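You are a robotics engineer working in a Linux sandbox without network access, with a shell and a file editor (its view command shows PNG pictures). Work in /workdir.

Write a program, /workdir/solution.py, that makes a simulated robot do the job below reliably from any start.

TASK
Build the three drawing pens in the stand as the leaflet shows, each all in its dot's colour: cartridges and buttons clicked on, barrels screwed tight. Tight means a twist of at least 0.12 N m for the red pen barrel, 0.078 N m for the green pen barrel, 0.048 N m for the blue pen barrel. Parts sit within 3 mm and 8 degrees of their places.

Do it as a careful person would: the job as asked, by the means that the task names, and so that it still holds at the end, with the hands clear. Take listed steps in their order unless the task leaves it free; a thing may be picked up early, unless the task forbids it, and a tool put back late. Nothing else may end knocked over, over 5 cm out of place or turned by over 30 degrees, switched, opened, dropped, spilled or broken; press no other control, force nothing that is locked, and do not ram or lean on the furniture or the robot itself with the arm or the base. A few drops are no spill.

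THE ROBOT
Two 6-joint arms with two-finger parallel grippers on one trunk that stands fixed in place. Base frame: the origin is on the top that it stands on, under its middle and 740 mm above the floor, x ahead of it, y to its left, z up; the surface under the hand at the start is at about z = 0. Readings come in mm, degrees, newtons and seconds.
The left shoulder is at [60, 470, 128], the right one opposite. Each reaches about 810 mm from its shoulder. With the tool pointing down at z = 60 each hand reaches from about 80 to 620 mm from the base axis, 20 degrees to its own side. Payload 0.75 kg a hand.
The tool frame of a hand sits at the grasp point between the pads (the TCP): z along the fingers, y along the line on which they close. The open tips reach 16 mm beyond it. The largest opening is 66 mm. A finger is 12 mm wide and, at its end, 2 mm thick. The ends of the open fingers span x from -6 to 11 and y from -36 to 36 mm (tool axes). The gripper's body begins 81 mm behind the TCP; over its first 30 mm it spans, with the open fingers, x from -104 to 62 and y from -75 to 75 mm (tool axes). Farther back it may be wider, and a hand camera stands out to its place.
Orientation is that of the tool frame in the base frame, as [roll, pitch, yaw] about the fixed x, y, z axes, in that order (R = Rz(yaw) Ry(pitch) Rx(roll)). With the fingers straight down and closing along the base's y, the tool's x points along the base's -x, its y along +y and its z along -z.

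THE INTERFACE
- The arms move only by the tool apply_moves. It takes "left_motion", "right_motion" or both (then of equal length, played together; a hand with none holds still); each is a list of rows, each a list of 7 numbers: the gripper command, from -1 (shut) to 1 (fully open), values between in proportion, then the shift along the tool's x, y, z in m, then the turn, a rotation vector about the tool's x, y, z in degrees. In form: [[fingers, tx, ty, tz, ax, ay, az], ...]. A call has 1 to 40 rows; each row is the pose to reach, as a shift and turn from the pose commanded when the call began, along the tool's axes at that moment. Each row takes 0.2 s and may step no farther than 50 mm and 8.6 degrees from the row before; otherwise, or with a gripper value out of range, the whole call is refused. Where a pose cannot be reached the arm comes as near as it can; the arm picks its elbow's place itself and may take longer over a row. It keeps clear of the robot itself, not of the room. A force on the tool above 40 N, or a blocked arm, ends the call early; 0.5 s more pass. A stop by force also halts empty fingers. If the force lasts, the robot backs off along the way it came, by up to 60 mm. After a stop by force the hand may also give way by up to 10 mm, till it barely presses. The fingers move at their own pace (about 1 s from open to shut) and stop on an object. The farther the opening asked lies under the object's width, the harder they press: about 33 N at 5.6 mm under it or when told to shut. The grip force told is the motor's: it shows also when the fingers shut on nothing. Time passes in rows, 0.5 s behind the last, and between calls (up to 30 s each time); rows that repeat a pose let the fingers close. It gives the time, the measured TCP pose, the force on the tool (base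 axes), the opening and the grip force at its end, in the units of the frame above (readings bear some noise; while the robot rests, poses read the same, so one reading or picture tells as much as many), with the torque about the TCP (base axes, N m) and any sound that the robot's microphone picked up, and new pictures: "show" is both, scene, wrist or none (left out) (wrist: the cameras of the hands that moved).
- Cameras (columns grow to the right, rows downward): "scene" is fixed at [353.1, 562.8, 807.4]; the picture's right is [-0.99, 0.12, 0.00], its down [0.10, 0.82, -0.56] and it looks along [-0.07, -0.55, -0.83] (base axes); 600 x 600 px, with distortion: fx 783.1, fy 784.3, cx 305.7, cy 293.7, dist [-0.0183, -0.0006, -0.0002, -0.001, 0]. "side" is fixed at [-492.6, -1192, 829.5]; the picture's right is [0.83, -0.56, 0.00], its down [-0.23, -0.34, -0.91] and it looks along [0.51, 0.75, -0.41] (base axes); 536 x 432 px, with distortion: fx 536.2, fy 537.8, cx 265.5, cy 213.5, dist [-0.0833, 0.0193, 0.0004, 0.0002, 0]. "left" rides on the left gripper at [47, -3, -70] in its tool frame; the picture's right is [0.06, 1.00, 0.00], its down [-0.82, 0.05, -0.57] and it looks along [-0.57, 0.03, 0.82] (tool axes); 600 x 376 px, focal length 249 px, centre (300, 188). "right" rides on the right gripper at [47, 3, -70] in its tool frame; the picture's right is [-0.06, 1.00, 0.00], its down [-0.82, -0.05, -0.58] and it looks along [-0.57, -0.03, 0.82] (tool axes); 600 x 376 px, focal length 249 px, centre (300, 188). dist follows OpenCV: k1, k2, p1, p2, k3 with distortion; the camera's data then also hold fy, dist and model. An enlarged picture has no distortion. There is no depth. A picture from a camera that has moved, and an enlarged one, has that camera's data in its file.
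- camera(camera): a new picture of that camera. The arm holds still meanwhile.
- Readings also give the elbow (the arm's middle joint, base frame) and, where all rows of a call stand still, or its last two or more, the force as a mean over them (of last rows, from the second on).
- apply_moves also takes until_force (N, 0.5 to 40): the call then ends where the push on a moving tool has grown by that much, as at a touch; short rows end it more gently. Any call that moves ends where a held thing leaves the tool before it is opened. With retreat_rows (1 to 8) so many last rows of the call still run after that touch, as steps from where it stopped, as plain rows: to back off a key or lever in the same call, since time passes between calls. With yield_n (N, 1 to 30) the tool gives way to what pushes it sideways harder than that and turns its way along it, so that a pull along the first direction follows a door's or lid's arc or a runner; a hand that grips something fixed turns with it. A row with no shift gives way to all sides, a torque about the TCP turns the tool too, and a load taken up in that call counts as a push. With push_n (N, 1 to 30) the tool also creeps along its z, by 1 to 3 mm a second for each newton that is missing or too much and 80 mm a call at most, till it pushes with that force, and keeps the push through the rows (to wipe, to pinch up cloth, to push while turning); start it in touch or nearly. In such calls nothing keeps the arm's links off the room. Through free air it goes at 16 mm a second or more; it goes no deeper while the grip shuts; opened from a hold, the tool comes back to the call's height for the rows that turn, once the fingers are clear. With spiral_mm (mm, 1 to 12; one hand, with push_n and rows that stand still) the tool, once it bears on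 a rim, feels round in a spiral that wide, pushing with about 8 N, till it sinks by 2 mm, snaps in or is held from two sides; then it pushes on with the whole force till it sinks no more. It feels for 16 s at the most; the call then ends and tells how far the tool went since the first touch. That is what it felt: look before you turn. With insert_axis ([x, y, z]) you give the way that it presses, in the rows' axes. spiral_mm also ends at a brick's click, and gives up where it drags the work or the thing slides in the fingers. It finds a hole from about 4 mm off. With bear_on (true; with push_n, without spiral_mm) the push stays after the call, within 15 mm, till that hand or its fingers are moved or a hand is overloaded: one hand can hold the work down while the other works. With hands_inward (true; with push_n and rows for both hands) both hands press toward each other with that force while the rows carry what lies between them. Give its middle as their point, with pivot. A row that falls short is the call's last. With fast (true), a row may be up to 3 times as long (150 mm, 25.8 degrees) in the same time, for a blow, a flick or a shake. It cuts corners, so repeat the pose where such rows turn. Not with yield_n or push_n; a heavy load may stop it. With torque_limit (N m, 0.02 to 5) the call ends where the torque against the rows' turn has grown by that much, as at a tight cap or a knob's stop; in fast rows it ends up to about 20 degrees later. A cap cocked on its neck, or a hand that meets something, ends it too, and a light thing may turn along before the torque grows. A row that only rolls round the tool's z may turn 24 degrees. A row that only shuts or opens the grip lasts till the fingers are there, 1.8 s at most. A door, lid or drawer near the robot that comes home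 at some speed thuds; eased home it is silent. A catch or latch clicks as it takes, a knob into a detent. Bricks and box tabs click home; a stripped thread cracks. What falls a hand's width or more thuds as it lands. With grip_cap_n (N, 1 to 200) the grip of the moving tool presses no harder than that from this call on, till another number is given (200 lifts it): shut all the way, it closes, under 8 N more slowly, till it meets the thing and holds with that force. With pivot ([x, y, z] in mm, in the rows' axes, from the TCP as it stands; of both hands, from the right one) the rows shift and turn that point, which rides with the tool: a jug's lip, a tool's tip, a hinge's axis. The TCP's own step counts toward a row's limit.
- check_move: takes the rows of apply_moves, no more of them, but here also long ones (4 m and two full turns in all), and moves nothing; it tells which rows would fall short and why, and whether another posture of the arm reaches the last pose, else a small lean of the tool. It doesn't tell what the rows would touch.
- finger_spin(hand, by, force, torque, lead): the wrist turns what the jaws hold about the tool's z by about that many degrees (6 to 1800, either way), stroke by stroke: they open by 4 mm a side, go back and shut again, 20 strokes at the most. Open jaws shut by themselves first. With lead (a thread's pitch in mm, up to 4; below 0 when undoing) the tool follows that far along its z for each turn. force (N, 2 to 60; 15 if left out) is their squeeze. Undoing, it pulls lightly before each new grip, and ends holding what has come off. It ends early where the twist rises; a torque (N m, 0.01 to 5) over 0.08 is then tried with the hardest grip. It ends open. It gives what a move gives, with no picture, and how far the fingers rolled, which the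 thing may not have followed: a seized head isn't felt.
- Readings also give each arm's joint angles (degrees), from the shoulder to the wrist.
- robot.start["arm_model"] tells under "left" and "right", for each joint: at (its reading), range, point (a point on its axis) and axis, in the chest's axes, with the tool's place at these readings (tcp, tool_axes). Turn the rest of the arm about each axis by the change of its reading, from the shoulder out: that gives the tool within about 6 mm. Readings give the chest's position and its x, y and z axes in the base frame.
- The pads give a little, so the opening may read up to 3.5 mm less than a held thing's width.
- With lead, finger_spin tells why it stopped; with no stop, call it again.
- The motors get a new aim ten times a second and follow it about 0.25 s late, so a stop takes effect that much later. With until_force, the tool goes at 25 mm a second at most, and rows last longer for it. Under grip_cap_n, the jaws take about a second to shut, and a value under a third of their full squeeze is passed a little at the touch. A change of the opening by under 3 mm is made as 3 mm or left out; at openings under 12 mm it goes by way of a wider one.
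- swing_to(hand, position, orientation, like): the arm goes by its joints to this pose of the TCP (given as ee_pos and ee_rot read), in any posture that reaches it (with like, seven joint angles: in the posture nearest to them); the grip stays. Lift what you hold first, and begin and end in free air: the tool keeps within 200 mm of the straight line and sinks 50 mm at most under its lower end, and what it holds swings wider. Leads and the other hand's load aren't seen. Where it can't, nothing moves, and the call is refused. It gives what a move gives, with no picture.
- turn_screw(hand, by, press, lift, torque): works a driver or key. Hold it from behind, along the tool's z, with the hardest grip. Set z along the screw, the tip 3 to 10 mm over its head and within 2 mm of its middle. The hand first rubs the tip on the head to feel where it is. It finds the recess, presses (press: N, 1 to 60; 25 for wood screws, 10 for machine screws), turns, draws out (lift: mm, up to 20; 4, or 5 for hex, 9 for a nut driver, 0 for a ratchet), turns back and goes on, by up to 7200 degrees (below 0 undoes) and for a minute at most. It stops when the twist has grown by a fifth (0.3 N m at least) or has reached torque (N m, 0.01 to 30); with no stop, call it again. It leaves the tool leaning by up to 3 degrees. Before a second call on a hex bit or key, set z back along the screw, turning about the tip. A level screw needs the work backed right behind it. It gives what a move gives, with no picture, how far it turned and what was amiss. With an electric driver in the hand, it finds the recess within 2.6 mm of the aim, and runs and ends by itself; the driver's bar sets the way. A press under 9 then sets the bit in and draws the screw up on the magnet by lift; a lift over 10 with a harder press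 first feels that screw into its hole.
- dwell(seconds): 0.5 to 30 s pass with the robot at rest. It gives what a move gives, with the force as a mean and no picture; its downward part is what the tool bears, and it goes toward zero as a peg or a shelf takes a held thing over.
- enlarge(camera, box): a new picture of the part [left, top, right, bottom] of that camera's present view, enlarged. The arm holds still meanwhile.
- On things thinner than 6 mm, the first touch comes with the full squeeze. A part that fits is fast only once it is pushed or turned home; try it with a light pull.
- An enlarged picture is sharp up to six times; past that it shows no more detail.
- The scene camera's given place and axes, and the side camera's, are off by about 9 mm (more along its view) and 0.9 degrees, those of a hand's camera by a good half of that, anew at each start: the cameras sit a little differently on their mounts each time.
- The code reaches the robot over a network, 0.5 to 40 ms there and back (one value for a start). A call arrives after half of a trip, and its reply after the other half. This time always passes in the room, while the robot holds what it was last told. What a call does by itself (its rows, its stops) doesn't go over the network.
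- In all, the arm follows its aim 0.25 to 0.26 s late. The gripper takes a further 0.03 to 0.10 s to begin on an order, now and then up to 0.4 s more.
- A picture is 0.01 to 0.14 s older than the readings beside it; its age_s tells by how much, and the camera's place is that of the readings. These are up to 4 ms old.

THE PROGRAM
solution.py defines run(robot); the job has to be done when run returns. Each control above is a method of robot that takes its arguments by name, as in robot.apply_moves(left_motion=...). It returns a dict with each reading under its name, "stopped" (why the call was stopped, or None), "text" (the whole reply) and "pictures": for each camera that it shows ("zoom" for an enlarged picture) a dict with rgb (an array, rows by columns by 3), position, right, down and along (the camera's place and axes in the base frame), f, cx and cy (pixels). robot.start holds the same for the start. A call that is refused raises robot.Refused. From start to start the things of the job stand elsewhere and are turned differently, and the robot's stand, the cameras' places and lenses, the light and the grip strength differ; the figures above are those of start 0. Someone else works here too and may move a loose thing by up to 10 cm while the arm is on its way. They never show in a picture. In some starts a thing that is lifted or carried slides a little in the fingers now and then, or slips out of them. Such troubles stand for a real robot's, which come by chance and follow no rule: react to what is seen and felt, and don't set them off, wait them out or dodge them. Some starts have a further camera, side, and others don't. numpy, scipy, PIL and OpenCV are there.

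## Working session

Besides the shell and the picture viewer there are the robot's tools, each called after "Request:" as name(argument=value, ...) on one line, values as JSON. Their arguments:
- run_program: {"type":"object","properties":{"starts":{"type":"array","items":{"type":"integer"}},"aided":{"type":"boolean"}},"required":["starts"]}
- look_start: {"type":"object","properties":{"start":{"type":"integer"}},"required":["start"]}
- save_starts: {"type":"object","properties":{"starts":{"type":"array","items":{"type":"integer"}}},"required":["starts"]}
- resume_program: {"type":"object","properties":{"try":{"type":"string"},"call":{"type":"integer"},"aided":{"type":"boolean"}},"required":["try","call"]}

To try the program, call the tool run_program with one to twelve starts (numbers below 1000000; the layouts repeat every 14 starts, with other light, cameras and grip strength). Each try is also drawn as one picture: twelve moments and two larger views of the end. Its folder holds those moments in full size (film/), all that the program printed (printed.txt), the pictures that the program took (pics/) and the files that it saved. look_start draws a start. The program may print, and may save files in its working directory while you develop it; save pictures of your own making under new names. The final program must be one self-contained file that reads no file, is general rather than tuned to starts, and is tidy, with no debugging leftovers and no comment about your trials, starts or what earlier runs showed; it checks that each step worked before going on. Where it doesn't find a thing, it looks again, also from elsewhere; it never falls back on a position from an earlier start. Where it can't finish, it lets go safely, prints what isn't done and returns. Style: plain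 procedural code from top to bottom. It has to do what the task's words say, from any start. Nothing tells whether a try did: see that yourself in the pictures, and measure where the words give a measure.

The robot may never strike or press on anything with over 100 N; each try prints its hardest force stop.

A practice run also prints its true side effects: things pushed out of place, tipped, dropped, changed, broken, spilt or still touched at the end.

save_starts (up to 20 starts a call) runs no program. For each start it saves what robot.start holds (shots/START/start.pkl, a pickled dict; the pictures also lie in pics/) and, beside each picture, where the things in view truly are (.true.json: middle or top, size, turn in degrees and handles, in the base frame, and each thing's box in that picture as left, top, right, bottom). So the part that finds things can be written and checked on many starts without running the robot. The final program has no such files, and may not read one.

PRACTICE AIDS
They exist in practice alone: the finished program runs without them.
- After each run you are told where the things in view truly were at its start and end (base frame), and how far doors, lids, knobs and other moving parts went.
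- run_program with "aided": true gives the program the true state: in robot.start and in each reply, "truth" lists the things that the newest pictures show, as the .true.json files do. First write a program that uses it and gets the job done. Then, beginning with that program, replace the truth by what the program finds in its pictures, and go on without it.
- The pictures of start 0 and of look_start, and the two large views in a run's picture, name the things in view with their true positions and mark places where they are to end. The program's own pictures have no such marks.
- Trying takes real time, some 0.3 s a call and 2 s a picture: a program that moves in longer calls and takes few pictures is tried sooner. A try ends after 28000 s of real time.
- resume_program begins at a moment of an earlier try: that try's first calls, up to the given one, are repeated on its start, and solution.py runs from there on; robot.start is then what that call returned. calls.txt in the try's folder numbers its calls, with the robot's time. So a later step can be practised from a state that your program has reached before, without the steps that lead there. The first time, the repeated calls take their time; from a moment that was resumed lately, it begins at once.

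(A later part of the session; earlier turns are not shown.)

```bash
cd /workdir && cat src/f_work.py
```

```text
# ---------------------------------------------------------------- taking and putting down

def rise(arm, height):
    """Lifts the hand straight up, by less where the arm does not reach that high, or else by the shoulder alone."""
    for share in (1.0, 0.7, 0.4):
        path = line_to(arm, raised(tool_pose(arm), share * height))
        if path is not None:
            break
    else:
        path = [arm.q + np.eye(6)[1] * height / rates(arm, (0, 0, 0))[2, 1]]
    follow(arm, path, 12.0)


def let_go(arm):
    part = arm.held[0]
    send(arm, [(arm.aim + arm.q) / 2, arm.q])
    part.pose, part.view, arm.held = load_pose(arm), None, None
    set_grip(arm, gape(part.shape))
    rise(arm, RISE)


def approach(part):
    """Brings a hand over the part and makes sure that it still lies as planned; gives no plan if it is in place."""
    doubted = np.full(3, np.inf)
    for _ in range(6):
        if part.pose is None:
            search()
        if part.pose is None:
            raise Setback(f"the {part.name} is nowhere to be seen")
        if in_place(part):
            return None
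        plan, expected = plan_move(part), middle_of(part.shape, part.pose)
        park(other_arm(plan.arm))
        plan.arm.grip = gape(part.shape)
        travel(plan.arm, joints_for(plan.arm, raised(plan.take @ plan.grip, RISE)))
        look_again(plan.arm, part)
        if part.pose is None:
            if norm(expected - doubted) < 2.5:
                part.pose = plan.take
                return plan
            doubted = expected
            continue
        found = turned_like(part.pose, plan.take)
        if norm(middle_of(part.shape, found) - expected) < 4 and angle_between(found[:3, 2], plan.take[:3, 2]) < 8:
            if plan.kind == "drag":
                plan.place = plan.place @ inv(plan.take) @ found
            plan.take = found
            return None if in_place(part) else plan
    raise Setback(f"the {part.name} does not stay where it was seen")


def drag(part, plan):
    arm, start = plan.arm, plan.take @ plan.grip
    set_grip(arm, 0.0)
    slide(arm, raised(start, 7))
    settle(arm, raised(start, 7), (PAD_X, 0, 16), within=1.0, height=2.0)
    slide(arm, raised(start, -3.5), 3.0, touching=True)
    path = line_to(arm, raised(plan.place @ plan.grip, -3.5), raised(start, -3.5), 4.0)
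    if path is None:
        raise Setback(f"the {arm.side} arm cannot draw the {part.name} out")
    follow(arm, path, 3.0, touching=True)
    part.pose, part.view = plan.place, None
    rise(arm, RISE)


def pick_up(part, plan):
    arm, shape, goal = plan.arm, part.shape, plan.take @ plan.grip
    clear = np.clip(corners_of(shape, plan.take)[:, 2].max() - carry(goal, (PAD_X, 0, FINGER_TIP[2]))[2] + 7, 10, RISE)
    slide(arm, raised(goal, clear))
    settle(arm, raised(goal, clear), within=1.2, height=2.5)
    slide(arm, goal, 6.0)
    if not settle(arm, goal, tries=12):
        raise Setback(f"the fingers do not get round the {part.name}")
    set_grip(arm, 0.0)
    if not 1.35 * shape.radius < arm.opening < 2 * shape.radius + 1.5:
        raise Setback(f"the fingers missed the {part.name}")
    arm.held, part.pose = (part, inv(plan.grip)), None
    rise(arm, RISE + 20 * (shape is BARREL and part.begun))


def put_down(arm, place):
    part, in_tool = arm.held
    goal = place @ inv(in_tool)
    travel(arm, joints_for(arm, raised(goal, RISE)))
    slide(arm, raised(goal, 8))
    slide(arm, goal, 4.0)
    settle(arm, goal, within=4.0, tries=3)
    let_go(arm)
    part.shifted = True


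# ---------------------------------------------------------------- lining up a held part

def post_watcher(arm, points, posts):
    """Brings the free hand to where its camera sees the points from the side, and not as from earlier posts."""
    watcher, centre = other_arm(arm), np.mean(points, axis=0)
    tool = tool_pose(arm)
    sweep = [joints_for(arm, raised(tool, height)) for height in (-70, -20, 25)]
    worker = np.vstack([arm_balls(arm, q, 35.0) for q in sweep + [arm.q] if q is not None])
    pen = [part for part in job.parts.values() if part.begun and norm(seat_of(part)[:2, 3] - centre[:2]) < 20]
    solids = np.vstack([box_planes(obstacles(pen)), hand_planes(tool, arm.opening)])
    own_way, swing_way = unit(centre - carry(tool, arm.mount[:3, 3])), unit(np.cross(tool[:3, 1], (0, 0, 1)))
    watcher.grip, options = FULL_OPENING, []
    for distance in (150, 190, 240, 300):
        for q, way in viewpoints(watcher, centre, distance, 22.0):
            if gap_between(arm_balls(watcher, q, FULL_OPENING), worker) > 35:
                seen = 1 - blocked(centre - distance * way, points, solids).mean()
                fresh = min([1.0] + [0.3 + norm(way - earlier) for earlier in posts])
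                across = (1 - (way @ own_way) ** 2) * (1 - way[2] ** 2) * (1 - 0.5 * (way @ swing_way) ** 2)
                value = seen ** 2 * across * fresh / (distance + 200)
                options.append(Record(q=q, way=way, merit=value * (1 - 0.05 * effort(watcher, q))))
    for option in sorted(options, key=lambda option: -option.merit)[:12]:
        if free_way(watcher, option.q, 20.0) is not None:
            posts.append(option.way)
            travel(watcher, option.q)
            return
    raise Setback("the other hand has no place to watch from")


def rim_of(pose, height, radius):
    return carry(pose, piece(None, (height, radius), corners=12).points)


def step_aside(arm, tool, rim):
    """The shift from the tool's pose that lets the hand's own camera see the rim past the held part."""
    part, in_tool = arm.held
    across, boxes = unit(np.cross(tool[:3, 1], (0, 0, 1))), obstacles()
    options = [Record(shift=np.eye(4), merit=0.0)]
    for offset in (0, 8, -8, 16, -16) if part_below(part) else ():
        moved = frame(offset * across) @ tool
        q, camera = joints_for(arm, moved), moved @ arm.mount
        if q is not None and gaps(arm_balls(arm, q, arm.opening, arm.held), boxes).min() > 4:
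            solids = np.vstack([box_planes(stack(boxes_round(part.shape, moved @ in_tool))),
                                hand_planes(moved, arm.opening)])
            seen = in_field(camera, rim) & ~blocked(camera[:3, 3], rim, solids)
            options.append(Record(shift=frame(offset * across), merit=seen.mean() - abs(offset) / 60))
    return best_of(options).shift


def fit_in_pen(part, views, guess, play):
    """Fits a part of a pen, which may lean about its socket; play is the doubt about its height."""
    spread = np.array([1.0, 1.0, play, 3.0, 3.0, 2.0 if part.shape is NIB else 0.01])
    about = frame((0, 0, STAND_TOP - 4 - part.shape.seat))
    leans = [(0, 0, 0)] + [spin(turn)[:3, 0] * 3 for turn in range(0, 360, 60)]
    best = NO_FIT
    for lean in leans:
        start = guess @ about @ frame(turn=lean) @ inv(about)
        best = best_fit([best, fit_part(part, views, start, spread, about[2, 3], (5.0, 3.0, 2.0, 1.5, 1.0))])
        if best.shares.min() > 0.7:
            break
    return best


def fit_in_hand(arm, views):
    """Fits the held part, which may have slid or swung between the pads."""
    part, in_tool = arm.held
    shape = part.shape
    height = carry(inv(in_tool), (PAD_X, 0, 10))[2]
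    about = frame((0, 0, height))
    askew = shape is NIB and arm.opening < 15.2
    spread = np.array([3.0, 1.5, 4.0, 0.7, 2.0 if shape is BUTTON else 5.0, 8.0 if shape is NIB else 0.01])
    expected = load_pose(arm)
    best = fit_part(part, views, expected, spread, height, NARROW)
    for slip, swing in itertools.product((0, -6, 6, -12, 12), (0, -12, 12)):
        moved = expected @ about @ frame((0, 0, slip), (0, swing, 0)) @ inv(about)
        best = best_fit([best] + [fit_part(part, views, moved @ spin(turn), spread, height)
                                  for turn in ((0, 15, 30, -15) if askew else (0,))])
        if best.share > 0.78 and best.shares.min() > 0.62:
            break
    return best


def agree_with(fit, closes, others):
    """Shifts further pictures from the same moment as far as the fit had to shift its own."""
    for close, other, shift in zip(closes, others, fit.shifts):
        other.pose, other.doubt = close.pose @ frame((*-shift, 0)), 0.15


def line_up(arm, place):
    """Measures the held part against what it goes on, with both hands' cameras; gives the pose that it has to take."""
    part, in_tool = arm.held
    below, seat = part_below(part), seat_of(part)
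    targets = [corners_of(part.shape, load_pose(arm))]
    targets += [corners_of(below.shape, below.pose)] if below else []
    pictures = look_at([arm, other_arm(arm)], *targets)
    if below:
        fit = fit_in_pen(below, pictures[1], below.pose, 1.0)
        if fit.shares.min() < 0.35 or fit.share < 0.5:
            return None
        agree_with(fit, pictures[1], pictures[0])
        below.pose = fit.pose
        mouth = carry(fit.pose, (0, 0, part.shape.seat + part.shape.entry - below.shape.seat))
        seat[:3, 3] = mouth - (0, 0, part.shape.entry)
    fit = fit_in_hand(arm, pictures[0])
    if fit.share < 0.5:
        return None
    arm.held = part, inv(tool_pose(arm)) @ fit.pose
    return turned_like(seat, place @ inv(in_tool) @ arm.held[1], 60 if part.shape is NIB else 0.01)


# ---------------------------------------------------------------- building a part in

def leaning_aim(arm, q, point, force):
    """The aim at which the soft joints, standing at q, press the point down with the force."""
    sinking = -rates(arm, point)[2]
    torques = force * np.degrees(sinking) / 1000
    return q + np.degrees(torques / STIFFNESS) + np.sign(sinking) * slack(q) * (0, 1, 1, 0, 0, 0)


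def peck(arm, place, sink):
    """Sets the held part down lightly on its place; tells whether it sank in rather than landing on the rim.

    Joints that turn back jump. So the part is steered over the place by the light joints, and
    lowered by the shoulder alone.
    """
    part, in_tool = arm.held
    shape, point = part.shape, in_tool[:3, 3]
    mouth = place[:3, 3] + (0, 0, shape.entry)
    hover = raised(place, shape.entry + 5) @ inv(in_tool)
    slide(arm, raised(hover, 3), 6.0)
    slide(arm, hover)
    steady, light = joints_for(arm, hover, -3.0), np.array([0.4, 0, 0, 1, 1, 0])
    for tolerance in np.linspace(0.45, 1.2, 20):
        moves, offset = rates(arm, point), mouth - carry(tool_pose(arm), point)
        fall = moves[:, 1] / moves[2, 1]
        miss = (offset - fall * offset[2])[:2]
        if norm(miss) < tolerance:
            break
        if norm(offset) > 22:
            return False
        step = light * (np.linalg.pinv((moves - np.outer(fall, moves[2]))[:2] * light) @ miss)
        height = moves[2] @ step - offset[2]
        if not 3 < height < 8:
            step[1] = (5 - height) / moves[2, 1]
        aim = arm.q + step + np.sign(step) * slack(arm.q) * (np.abs(step) * norm(moves, axis=0) > 0.15)
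        aim[[2, 5]] = steady[[2, 5]]
        send(arm, [aim])
    else:
        return False
    aim, shoulder = arm.q.copy(), np.eye(6)[1]
    aim[[2, 5]] = steady[[2, 5]]
    drop = (offset[2] - 4) / moves[2, 1]
    send(arm, [aim + shoulder * (slack(arm.q)[1] + share * drop) for share in (0.5, 1.0)])
    check_hold(arm)
    return carry(tool_pose(arm), point)[2] < mouth[2] - sink


def handy_turn(arm, place):
    """The place as it is if the hand gets there with ease, as it now holds the part; else its best turn."""
    part, in_tool = arm.held
    shape, boxes = part.shape, obstacles()
    options = [best_turn(arm, shape, raised(place, 5), inv(in_tool), boxes, turns, shape.lead_in + 13)
               for turns in ((0,), turns_of(shape))]
    if options[1] is None:
        raise Setback(f"the {part.name} sits askew in the fingers")
    stay = options[0] is not None and options[0].merit > options[1].merit - 1.5
    return place if stay else raised(options[1].pose, -5)


def enter(arm, place):
    """Lines the held part up and tries it on its place until it goes in; gives the pose in which it did.

    A cartridge sinks so little before it meets its catch that, after many tries, less will do.
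    """
    part = arm.held[0]
    shape, posts = part.shape, []

    def hover():
        return raised(place, shape.lead_in + 16) @ inv(arm.held[1])

    for attempt in range(12):
        anew = attempt == 0 or is_off(arm, hover(), 60, 12)
        if anew:
            park(other_arm(arm))
            travel(arm, joints_for(arm, hover()))
        mouth = np.vstack([rim_of(place, shape.entry + height, 4.8) for height in (0.5, -5 * (shape is not NIB))])
        aside = step_aside(arm, hover(), mouth)
        slide(arm, hover())
        slide(arm, aside @ hover())
        if anew or attempt % 3 == 0:
            end = [rim_of(aside @ hover() @ arm.held[1], height, shape.radius) for height in (0, 6)]
            post_watcher(arm, np.vstack(end + [mouth]), posts)
        measured = line_up(arm, place)
        if measured is None:
            continue
        place = measured
        if is_off(arm, aside @ hover(), 9, 6):
            place = handy_turn(arm, place)
            continue
        sink = shape.sink * (0.4 if shape is CARTRIDGE and attempt > 5 else 1.0)
        for offset in (0.0, 0.9 * (attempt > 0)):
            if peck(arm, frame(offset * spin(137 * attempt)[:3, 0]) @ place, sink) or part.seated:
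                return place
    raise Setback(f"the {part.name} does not go on")


def lean_on(arm, place, force):
    """Presses the held part straight down toward the place."""
    in_tool, goal = arm.held[1], place.copy()
    goal[2, 3] = load_pose(arm)[2, 3] - 1
    q = joints_for(arm, goal @ inv(in_tool), -5.0)
    aim = leaning_aim(arm, arm.q if q is None else q, in_tool[:3, 3], force)
    reply = send(arm, np.linspace(arm.aim, aim, 3)[1:])
    check_hold(arm)
    return reply


def press_home(arm, place, most):
    """Presses the entered part down, harder step by step, and no more once it has clicked.

    A nib unit whose corners catch on the socket is turned to and fro until it sinks.
    """
    part, in_tool = arm.held
    shape = part.shape
    if shape is BARREL:
        place = turned_like(seat_of(part), place)
        slide(arm, raised(place, 7) @ inv(in_tool), 4.0, touching=True)
    for force in range(0, most + 1, 3):
        if part.seated or lean_on(arm, place, force)["stopped"]:
            break
    for turn in (5, 10, 15, 5, -5, -10, -15):
        if shape is NIB and load_pose(arm)[2, 3] > shape.seat + 3:
            lean_on(arm, place @ spin(turn), 5)


def inspect(arm, part):
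    """How far above its seat the part stands, as both hands see it; infinite if they do not see it there."""
    for _ in range(2):
        views = look_at([arm, other_arm(arm)], corners_of(part.shape, part.pose))[0]
        for view in views:
            view.doubt = min(view.doubt, 1.0)
        fit = fit_in_pen(part, views, part.pose, 4.0)
        if fit.share > 0.55:
            part.pose = fit.pose
            return fit.pose[2, 3] - part.shape.seat
        post_watcher(arm, corners_of(part.shape, part.pose), [])
    return np.inf


def build_in(part):
    for _ in range(5):
        plan = approach(part)
        if plan is None:
            part.seated = True
            return
        if plan.kind == "drag":
            drag(part, plan)
            continue
        pick_up(part, plan)
        if plan.kind == "build":
            break
        put_down(plan.arm, plan.place)
    else:
        raise Setback(f"the {part.name} cannot be taken the right way")
    arm, shape = plan.arm, part.shape
    part.begun = True
    for extra in (0, 3, 9):
        press_home(arm, enter(arm, plan.place), shape.push + extra)
        if part.seated or not shape.clicks:
            break
        rise(arm, shape.lead_in + 16)
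    else:
        raise Setback(f"the {part.name} does not click")
    let_go(arm)
    height = inspect(arm, part)
    if not shape.clicks and height >= shape.proud:
        if np.isinf(height):
            lose(part, part.pose)
        raise Setback(f"the {part.name} is not in its place")
    part.seated = True


# ---------------------------------------------------------------- screwing a barrel tight, standing a pen upright

GRIP_HEIGHT, STROKE, STROKE_OPENING = 125.0, 150.0, 32.0


def screwing_pose(arm, part, roll):
    """The tool's pose upright over the pen, with the wrist rolled to the given angle."""
    socket = seat_of(part)[:3, 3]
    out = bearing(socket - carry(arm.base, arm.shoulder))
    return frame((socket[0], socket[1], GRIP_HEIGHT), (0, 0, out)) @ pitch(180) @ spin(roll)


def roll_by(arm, angle, step, **options):
    count = int(np.ceil(abs(angle) / step))
    return send(arm, [arm.aim + np.eye(6)[5] * angle * (i + 1) / count for i in range(count)], **options)


def reach_round(part, opening):
    """Brings the better placed hand down round the barrel, open and wound back; gives its arm."""
    boxes = obstacles([other for other in job.parts.values() if other.begun and other.colour == part.colour])
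    choice = best_of(Record(arm=arm, merit=merit(arm, screwing_pose(arm, part, 0), opening, boxes))
                     for arm in job.arms)
    if choice is None:
        raise Setback(f"no hand reaches over the {part.name}")
    arm = choice.arm
    park(other_arm(arm))
    arm.grip = opening
    start = screwing_pose(arm, part, -STROKE)
    travel(arm, joints_for(arm, raised(start, RISE)))
    slide(arm, start, 6.0)
    return arm


def grip_barrel(arm, part):
    """Winds the open hand back round the barrel, grips it where it is seen, and stands it upright."""
    upright = screwing_pose(arm, part, -STROKE)
    roll_by(arm, joints_for(arm, upright)[5] - arm.aim[5] - 0.01, 20)
    views = look_at([arm], corners_of(part.shape, part.pose))[0]
    views[0].doubt = 0.2
    fit = fit_in_pen(part, views, part.pose, 1.5)
    if fit.share > 0.55:
        part.pose = fit.pose
    axis = carry(part.pose, (0, 0, GRIP_HEIGHT - part.pose[2, 3]))
    goal = upright @ frame((carry(inv(upright), axis)[0] - 1.0, 0, 0))
    slide(arm, goal)
    settle(arm, goal, height=2.0, tries=4)
    set_grip(arm, 0.0)
    if not 11 < arm.opening < 15.5:
        raise Setback(f"the fingers missed the {part.name}")
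    send(arm, [leaning_aim(arm, joints_for(arm, upright @ frame((-0.5, 0, 0))), (0, 0, 0), 3)], rest=1)


def release_barrel(arm):
    send(arm, [arm.q])
    set_grip(arm, STROKE_OPENING)


def tighten(arm, wanted):
    """Turns on in small steps until the twist is as wanted, or so far that the pads slip; gives the twist reached.

    The twist is told both by the wrist's reading and by how far the soft wrist trails its aim.
    """
    send(arm, [leaning_aim(arm, arm.q, (0, 0, 0), 3)])
    twists, peak = [], 0.0
    while peak < wanted and len(twists) < 13 and arm.aim[5] < JOINT_HIGH[5] - 3:
        roll_by(arm, 2.5, 2.5, rest=1)
        twists.append((STIFFNESS[5] * np.radians(arm.aim[5] - arm.q[5] - 0.4) + arm.twist - 0.03) / 2)
        peak = max(peak, sum(twists[-2:]) / 2)
    return peak


def screw_tight(part):
    arm, needed, peaks = reach_round(part, STROKE_OPENING), TIGHT[part.colour], []
    for _ in range(9):
        grip_barrel(arm, part)
        peak = 0.0
        while peak < 0.06 and arm.q[5] < STROKE - 25:
            if not roll_by(arm, STROKE - 10 - arm.aim[5], 6, torque_limit=0.06)["stopped"]:
                break
            peak = tighten(arm, 1.3 * needed + 0.045)
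        release_barrel(arm)
        if peak > 0.06:
            peaks.append(peak)
        if peak > 1.3 * needed + 0.02 or len(peaks) == 3:
            break
    rise(arm, RISE)
    post_watcher(arm, rim_of(seat_of(part), 2, 8.0), [])
    if inspect(arm, part) > 1.8 or max(peaks, default=0) < needed:
        raise Setback(f"the {part.name} is not tight")


def leans(part):
    return norm(part.pose[:2, 3] - seat_of(part)[:2, 3]) > 2


def stand_upright(button):
    """Takes a finished pen that leans in its socket by the barrel, and stands it upright."""
    barrel = part_below(button)
    barrel.pose = button.pose @ frame((0, 0, BARREL.seat - BUTTON.seat))
    arm = reach_round(barrel, STROKE_OPENING + 12)
    grip_barrel(arm, barrel)
    release_barrel(arm)
    button.pose, barrel.pose = seat_of(button), seat_of(barrel)
    rise(arm, RISE + 10)
    post_watcher(arm, corners_of(BUTTON, button.pose), [])
    inspect(arm, button)
    if leans(button):
        raise Setback(f"the {button.colour} pen leans")
```

```bash
cd /workdir && cat src/g_run.py && cat src/e_plan.py && cat exp/nibs.py exp/topple.py exp/hooks.py exp/full.py
```

```text
# ---------------------------------------------------------------- the job

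def clear_hand(arm):
    """After a setback: takes the hand up and away, and puts down what it still holds."""
    arm.mishaps.append(arm.q.copy())
    send(arm, [arm.q], rest=1)
    if arm.held is not None and arm.held[0].seated:
        let_go(arm)
    if arm.held is not None and arm.opening < arm.held[0].shape.radius:
        lose(arm.held[0], load_pose(arm))
        arm.held = None
    if arm.held is None and arm.grip < STROKE_OPENING - 10:
        set_grip(arm, max(arm.opening + 8, 18))
    if tool_pose(arm)[2, 3] < 190:
        rise(arm, min(70, 200 - tool_pose(arm)[2, 3]))
    if arm.held is not None:
        part, in_tool = arm.held
        park(other_arm(arm))
        boxes = obstacles()
        spots = [Record(pose=raised(spot.pose, height), merit=spot.merit - 2 * height)
                 for height, spot in itertools.product((0, 4, 10), free_spots(part, boxes))]
        put = way_to_put_down(arm, part.shape, inv(in_tool), spots, boxes)
        if put is None:
            raise Setback(f"there is no place to put the {part.name} down")
        put_down(arm, put.pose)


def attempt(step, *arguments):
    """Tries a step, and tells whether it worked; if not, the hands are made ready for another try."""
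    try:
        step(*arguments)
        return True
    except Exception as trouble:
        print(trouble)
    if step is not clear_hand:
        for arm in sorted(job.arms, key=lambda arm: arm.held is not None):
            attempt(clear_hand, arm) or attempt(clear_hand, arm)
    return False


def get_ready():
    for arm in job.arms[::-1]:
        follow(arm, [np.r_[arm.q[0], PARK[1:]], PARK])
    find_stand()
    for arm in job.arms:
        learn_arm(arm)
        park(arm)


def finish(part):
    for arm in job.arms:
        if arm.held is not None:
            clear_hand(arm)
    if not part.seated:
        build_in(part)
    if part.shape is BARREL:
        screw_tight(part)
    if part.shape is BUTTON and leans(part):
        stand_upright(part)
    part.done = True


def run(robot):
    job.robot, job.stand = robot, np.eye(4)
    job.parts = {(colour, shape.kind): Record(colour=colour, shape=shape, name=f"{colour} {shape.kind}", pose=None,
                                              view=None, last_seen=None, shifted=False, begun=False, seated=False,
                                              done=False)
                 for shape in SHAPES for colour in COLOURS}
    job.arms = [make_arm(side) for side in ("left", "right")]
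    if attempt(get_ready) or attempt(get_ready):
        attempt(search)
        for shape, _, colour in itertools.product(SHAPES, range(5), COLOURS):
            part = job.parts[colour, shape.kind]
            if not part.done and (shape is NIB or part_below(part).done):
                attempt(finish, part)
    for arm in job.arms:
        attempt(park, arm)
    undone = [part.name for part in job.parts.values() if not part.done]
    print("Not built in: " + ", ".join(undone) if undone else "All three pens are built.")
# ---------------------------------------------------------------- planning grips

RISE = 45.0


def hold(shape, tilt, height, on_floor):
    """The tool's pose in a part's frame; on a lying part the fingers end short of the floor."""
    slant = np.radians(tilt)
    depth = 6.0
    if on_floor:
        depth = min(depth, (shape.rest - 1.6 - 5.1 * abs(np.cos(slant))) / max(abs(np.sin(slant)), 0.01))
    return frame((0, 0, height)) @ pitch(180 + tilt) @ frame((-PAD_X, 0, depth - FINGER_TIP[2]))


def gape(shape):
    return 2 * shape.radius + 9


def turns_of(shape):
    return range(0, 360, 60 if shape is NIB else 10)


def turned_like(pose, model, step=0.01):
    """The pose turned about its own z, by a multiple of step, to come nearest to the model."""
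    between = inv(pose) @ model
    angle = bearing((between[0, 0] + between[1, 1], between[1, 0] - between[0, 1]))
    return pose @ spin(step * round(angle / step))


def merit(arm, tool, opening, boxes, rise=RISE):
    """How well the hand can come straight down to the pose: up to 0 with room all round, or None."""
    q = joints_for(arm, tool, 1.0)
    above = None if q is None else joints_for(arm, raised(tool, rise), 1.0)
    if above is None or np.abs(above - q).max() > 45:
        return None
    balls = arm_balls(arm, q, opening) + (0, 0, 3, 0)
    balls[2 * len(FINGER_BALLS):, 3] += 4
    room = gaps(balls, boxes).min()
    if room < 1.2:
        return None
    spare = np.minimum(np.minimum(q, above) - JOINT_LOW, JOINT_HIGH - np.maximum(q, above)) * (1, 1, 0.4, 1, 0.6, 2)
    cost = max(0.0, 3.6 - room) * 3 + max(0.0, 12 - spare.min()) / 4 + (abs(q[3]) + abs(q[5]) / 3) / 300
    return -cost - 1.5 * sum(np.abs(above - mishap).max() < 15 for mishap in arm.mishaps)


def best_of(options):
    return max((option for option in options if option is not None and option.merit is not None),
               key=lambda option: option.merit, default=None)


def best_turn(arm, shape, pose, grip, boxes, turns, rise=RISE):
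    """The turn of the pose about its axis at which the grip suits the arm best."""
    options = []
    for turn in turns:
        turned = pose @ spin(turn)
        value = merit(arm, turned @ grip, gape(shape), boxes, rise)
        if value is not None:
            options.append(Record(pose=turned, merit=value - 8 * abs(turned[2, 1]) * is_lying(pose)))
    return best_of(options)


def turns_to_take(shape, pose, slants=(0,)):
    """Turns about a resting part's axis; on a lying part they leave both fingers about level."""
    if not is_lying(pose):
        return turns_of(shape)
    level = np.degrees(np.arctan2(pose[2, 1], pose[2, 0]))
    return [level + half + slant for half in (0, 180) for slant in slants]


def ways_to_build_in(part, on_floor, boxes):
    """Each arm and grip that can bring the part into its place, with the best of the turns it may have there."""
    shape, found = part.shape, []
    for arm, tilt, height in itertools.product(job.arms, shape.tilts, shape.heights):
        grip = hold(shape, tilt, height, on_floor)
        seat = best_turn(arm, shape, seat_of(part), grip, boxes, turns_of(shape), shape.lead_in + 18)
        if seat is not None:
            cost = abs(tilt) / 40 + (tilt < 0) + 0.3 * (height != shape.heights[0])
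            found.append(Record(arm=arm, grip=grip, place=seat.pose, merit=seat.merit - cost))
    return found


def direct_move(part, pose, ways, boxes):
    """The best of the ways to build the part in by which it can also be taken from the pose."""
    plans = []
    for way in ways:
        take = best_turn(way.arm, part.shape, pose, way.grip, boxes, turns_to_take(part.shape, pose))
        if take is not None:
            plans.append(Record(arm=way.arm, grip=way.grip, take=take.pose, place=way.place, kind="build",
                                merit=way.merit + take.merit))
    return best_of(plans)


def free_spots(part, boxes):
    """Poses on the front of the board from which the part can go on, the best first.

    From the best it goes straight to its place; from the others it has to be stood up first.
    """
    shape, spots = part.shape, []
    ways = {flat: sorted(ways_to_build_in(part, flat, boxes), key=lambda way: -way.merit)[:4] for flat in (True, False)}
    if shape is not NIB:
        ways[True] += [Record(arm=arm, grip=hold(shape, 45, shape.heights[0], True), place=None, merit=-7.0)
                       for arm in job.arms]
    for x, y in itertools.product((-95, -120), range(-300, 301, 50)):
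        poses = [lying(shape, (x, y), heading) for heading in range(0, 360, 20)]
        for pose in poses + [frame((x, y, BOARD_TOP))] * (shape is not NIB):
            axis = carry(pose, np.outer(np.linspace(shape.low, shape.high, 5), (0, 0, 1)))
            if gaps(np.c_[axis[:, :2], np.full((5, 2), (BOARD_TOP + 21, 20))], boxes).min() > 0:
                onward = direct_move(part, pose, ways[is_lying(pose)], boxes)
                if onward is not None:
                    spots.append(Record(pose=pose, merit=onward.merit - abs(y - seat_of(part)[1, 3]) / 300))
    return sorted(spots, key=lambda spot: -spot.merit)


def way_to_put_down(arm, shape, grip, spots, boxes):
    best = None
    for spot in spots:
        if best is not None and spot.merit < best.merit + 0.3:
            break
        put = best_turn(arm, shape, spot.pose, grip, boxes, turns_to_take(shape, spot.pose))
        if put is not None:
            best = best_of([best, Record(pose=put.pose, merit=put.merit + spot.merit)])
    return best


def detour(part, boxes):
    """A move to a free spot, for a part that cannot be taken as it has to be held in the end."""
    shape, pose = part.shape, part.pose
    plans = []
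    for arm, tilt, height in itertools.product(job.arms, range(-135, 150, 15), shape.spare_heights):
        grip = hold(shape, tilt, height, abs(tilt) > 30)
        take = best_turn(arm, shape, pose, grip, boxes, turns_to_take(shape, pose, (0, -10, 10, -20, 20)))
        if take is not None:
            cost = abs(take.pose[2] @ grip[:, 2] + 1) * 3 + 0.5 * (height != shape.spare_heights[0])
            plans.append(Record(arm=arm, grip=grip, take=take.pose, kind="shift", merit=take.merit - cost))
    plans = sorted(plans, key=lambda plan: -plan.merit)[:14]
    spots = free_spots(part, boxes) if plans else []
    for plan in plans:
        put = way_to_put_down(plan.arm, shape, plan.grip, spots, boxes)
        plan.place, plan.merit = (None, None) if put is None else (put.pose, plan.merit + put.merit)
    return best_of(plans)


def way_out(part, boxes):
    """A stroke of the shut fingers on top of a hemmed-in part that draws it into the open."""
    shape, pose = part.shape, part.pose
    middle = middle_of(shape, pose)
    top = np.r_[middle[:2], middle[2] + shape.rest if is_lying(pose) else corners_of(shape, pose)[:, 2].max()]
    walls = obstacles([part], floor_at(middle))
    balls = np.array([(*carry(pose, (0, 0, z)), radius) for low, high, radius in shape.bounds
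                      for z in np.linspace(low + 3, high - 3, 4)])
    strokes = []
    for heading, length in itertools.product(range(0, 360, 15), (16, 26)):
        shift = length * spin(heading)[:3, 0]
        rooms = [gaps(balls + np.r_[share * shift, 0], walls).min() for share in (0, 0.25, 0.5, 1)]
        if min(rooms) > min(rooms[0], 0) - 0.3 and floor_at(middle + shift * (1 + 12 / length)) == floor_at(middle):
            room = gaps(np.r_[middle + shift, shape.radius][None], walls)[0]
            strokes.append(Record(shift=shift, merit=min(room, 22) + rooms[1] - length / 10))
    plans = []
    for stroke in sorted(strokes, key=lambda stroke: -stroke.merit)[:4]:
        for arm, heading, tilt in itertools.product(job.arms, range(0, 360, 20), (0, 20, -20, 40, -40)):
            tool = frame(top, (0, 0, heading)) @ pitch(180 + tilt) @ frame((5 * np.sign(tilt) - PAD_X, 0, -16))
            merits = [merit(arm, frame(share * stroke.shift) @ tool, 0.0, boxes) for share in (0, 1)]
            if None not in merits:
                plans.append(Record(arm=arm, grip=inv(pose) @ tool, take=pose, place=frame(stroke.shift) @ pose,
                                    kind="drag", merit=stroke.merit / 4 + min(merits) - abs(tilt) / 15))
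    return best_of(plans)


def plan_move(part):
    """How to take the part to its place; where that is tight or out of reach, into the open first."""
    boxes = obstacles([part])
    plan = direct_move(part, part.pose, ways_to_build_in(part, is_lying(part.pose), boxes), boxes)
    if plan is None or (plan.merit < -6 and not part.shifted):
        plan = best_of([detour(part, boxes), plan])
    if plan is None or (plan.merit < -8 and not part.shifted and part.shape is NIB):
        plan = way_out(part, boxes) or plan
    if plan is None:
        raise Setback(f"no hand gets at the {part.name}")
    return plan



_fin=finish
def finish(part):
    if part.shape is NIB: _fin(part)

_peck=peck; _top={}
def peck(arm,place,sink):
    part=arm.held[0]
    if not _top:
        _top.update(rng=np.random.default_rng(int(abs(job.robot.start['left_ee_pos'][0]*10+job.robot.start['pictures']['scene']['position'][0]*100))+9),todo=set(COLOURS))
    if part.shape is NIB and part.colour in _top['todo']:
        _top['todo'].discard(part.colour); r=_top['rng']; a=r.uniform(0,360); d=r.uniform(1.5,4.5); h=r.uniform(14,30)
        slide(arm,frame(d*spin(a)[:3,0])@raised(place,h)@spin(r.uniform(-25,25))@inv(arm.held[1]),6.0)
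        dbg('RELEASE',part.name,round(d,1),round(h)); set_grip(arm,26); rise(arm,45); set_grip(arm,0.); check_hold(arm)
    return _peck(arm,place,sink)


# ======== development hooks
import pickle as _pk, time as _tm, traceback as _tb, os as _os
np.set_printoptions(precision=2,suppress=True,linewidth=200)
def _log(*a):
    with open('log.txt','a') as f: print(*a,file=f)
def dbg(*a): _log('[%d t%.0f]'%(job.robot.n,job.robot.t),*a)
class _Rec:
    def __init__(s,robot): s._r=robot; s.start=robot.start; s.Refused=robot.Refused; s.n=0; s.last=robot.start; s.t=0; s.truth={}
    def __getattr__(s,name):
        def f(**k):
            s.n+=1
            try: r=getattr(s._r,name)(**k)
            except s.Refused as e: _log('   [%d REFUSED]'%s.n,e,''.join(_tb.format_stack(limit=6))); raise
            s.t=r.get('time_s',s.t)
            if r.get('pictures') and 'truth' in r: s.truth={t['name']:t for t in r['truth']}
            if 'time_s' in r:
                s.last=r
                with open('moves.txt','a') as fh:
                    for side in('left','right'):
                        if side+'_motion' in k: print(s.n,'%.0f'%s.t,side,len(k[side+'_motion']),'/'.join(x.name for x in _tb.extract_stack()[-7:-1] if x.name not in('g','f','send')),r[side+'_ee_pos'],r[side+'_joint angles'],r[side+'_force'],r[side+'_opening'],file=fh)
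            extra=[l[:150] for l in r['text'].split('\n') if not l.startswith(('left_','right_','chest','time_s','stops so far','left joints','right joints','stopped in')) and name!='enlarge']
            if extra or r['stopped']: _log('   [%d t%.0f %s]'%(s.n,s.t,name),(r['stopped'] or '')[:110],extra)
            return r
        return f
def slim(view): return view and Record(**{**view.__dict__,'layers':{},'rgb':cv2.imencode('.png',view.rgb)[1]})
def save_state(tag):
    for p in job.parts.values():
        if p.view is not None: p.view.layers={}
    _pk.dump({k:v for k,v in job.__dict__.items() if k!='robot'},open('state_%s.pkl'%tag,'wb'))
def load_state(robot,path):
    job.__dict__.update(_pk.load(open(path,'rb'))); job.robot=_Rec(robot)
    for p in job.parts.values(): p.shape=[s for s in SHAPES if s.kind==p.shape.kind][0]
def keep(tag,**k):
    _pk.dump(dict(k,parts={n:Record(**{**p.__dict__,'shape':p.shape.kind,'view':None}) for n,p in job.parts.items()},order=job.order,
                  loads=[(a.held and ((a.held[0].colour,a.held[0].shape.kind),a.held[1]),tool_pose(a),a.opening) for a in job.arms],truth=job.robot.truth),open('k%04d_%s.pkl'%(job.robot.n,tag),'wb'))
def brief(fit):
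    if not hasattr(fit,'part'): return 'nothing'
    P=fit.pose; return '%s o %s mid %s ax %s head %.0f sc %.0f sh %s shift %s%s'%(fit.part.name,np.round(P[:3,3],1),np.round(middle_of(fit.part.shape,P),1),np.round(P[:2,2]*57.3,1),bearing(P[:3,2]),fit.score,fit.shares,np.round(fit.shifts.ravel(),1),'' if fit.whole else ' cut')
def _key(p): return (p.colour,p.shape.kind)
def _wrap(name,after=None,before=None):
    f=globals()[name]
    def g(*a,**k):
        if before: before(*a,**k)
        t=_tm.process_time()
        try: r=f(*a,**k)
        except Setback as e:
            if not hasattr(e,'told'): e.told=1; dbg('SETBACK in',name,e)
            raise
        except Exception as e:
            if not hasattr(e,'told'): e.told=1; dbg('EXCEPTION in',name,_tb.format_exc())
            raise
        if after: after(r,_tm.process_time()-t,*a,**k)
        return r
    globals()[name]=g
def _rest(r,t,views,guesses):
    keep('rest%d'%len(views),views=[slim(v) for v in views],guesses=[(_key(p),g) for p,g in guesses],out=hasattr(r,'part') and (_key(r.part),r.pose)); dbg('  rest',brief(r))
def _pen(r,t,part,views,guess,play):
    keep('pen',views=[slim(v) for v in views],part=_key(part),guess=guess,play=play,out=hasattr(r,'part') and (_key(r.part),r.pose)); dbg('  pen',brief(r),[v.doubt for v in views])
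def _hand(r,t,arm,views):
    keep('hand',views=[slim(v) for v in views],arm=job.arms.index(arm),out=hasattr(r,'part') and (_key(r.part),r.pose))
    dbg('  hand',brief(r),hasattr(r,'pose') and np.round(six_of(inv(tool_pose(arm)@arm.held[1])@r.pose),1),'open',arm.opening)
_wrap('fit_resting',_rest); _wrap('fit_in_pen',_pen); _wrap('fit_in_hand',_hand)
_wrap('plan_move',lambda p,t,part: dbg('plan',part.name,p.arm.side,p.kind,'merit %.1f'%p.merit,'tilt %.0f'%angle_between(-p.grip[:3,2],np.array([0,0,1.])),'q',np.round(joints_for(p.arm,p.place@p.grip,-9)),'cpu %.1f'%t))
_wrap('pick_up',lambda r,t,part,p: dbg('picked',p.arm.opening))
_wrap('drag',lambda r,t,part,p: dbg('dragged by',(p.place-p.take)[:3,3]))
_wrap('put_down',lambda r,t,arm,place: dbg('put down',place[:3,3]))
_wrap('post_watcher',lambda r,t,arm,pts,posts: dbg('  post',posts[-1],'dist %.0f'%norm(carry(tool_pose(other_arm(arm)),other_arm(arm).mount[:3,3])-np.mean(pts,axis=0)),'cpu %.1f'%t))
def _rel(arm,place): P=tool_pose(arm)@arm.held[1]; return np.round(P[:3,3]-place[:3,3],1),np.round(P[:2,2]*57.3,1)
_n0=[0]
_wrap('peck',lambda r,t,arm,place,sink: dbg('  peck','IN' if r else 'rim','n',job.robot.n-_n0[0],*_rel(arm,place)),lambda *a:_n0.__setitem__(0,job.robot.n))
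_wrap('press_home',lambda r,t,arm,place,most: dbg('  press',arm.held[0].seated,'n',job.robot.n-_n0[0],*_rel(arm,place)),lambda *a:_n0.__setitem__(0,job.robot.n))
_wrap('inspect',lambda r,t,arm,part: dbg('  inspect %.1f'%r))
_wrap('grip_barrel',lambda r,t,arm,part: dbg('  grip',arm.side,arm.opening,tool_pose(arm)[:3,3]))
_wrap('roll_by',lambda r,t,arm,angle,step,**o: step<10 and dbg('    roll %.0f q6 %.1f lag %.2f Mz %.2f open %.1f'%(angle,arm.q[5],arm.aim[5]-arm.q[5],arm.twist,arm.opening),tool_pose(arm)[:3,3]))
_wrap('tighten',lambda r,t,arm,w: dbg('  tighten %.3f wanted %.3f'%(r,w)))
_wrap('learn_arm',lambda r,t,arm: dbg(arm.side,len(arm.sightings),arm.errors))
_wrap('search',lambda r,t: dbg('searched, missing',[p.name for p in missing()]))
_wrap('finish',lambda r,t,part: dbg('DONE',part.name),lambda part:(save_state('%04d'%job.robot.n),dbg('BEGIN',part.name)))
_wrap('clear_hand',None,lambda arm: dbg('clear hand',arm.side))
_wrap('get_ready'); _wrap('park')
_run=run
def run(robot): _run(_Rec(robot))
def carry_on():
    for shape, _, colour in itertools.product(SHAPES, range(5), COLOURS):
        part = job.parts[colour, shape.kind]
        if not part.done and (shape is NIB or part_below(part).done):
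            attempt(finish, part)
    for arm in job.arms: attempt(park, arm)
    print([part.name for part in job.parts.values() if not part.done])
_wrap('settle',lambda r,t,arm,goal,*a,**k: (not r or job.robot.n-_n0[0]>5) and dbg('  settle',r,job.robot.n-_n0[0],np.round(tool_pose(arm)[:3,3]-goal[:3,3],1),np.round(six_of(inv(goal)@tool_pose(arm))[3:],1)),lambda *a,**k:_n0.__setitem__(0,job.robot.n))
_wrap('handy_turn',lambda r,t,arm,place: dbg('  handy',np.round(six_of(inv(place)@r))))
```

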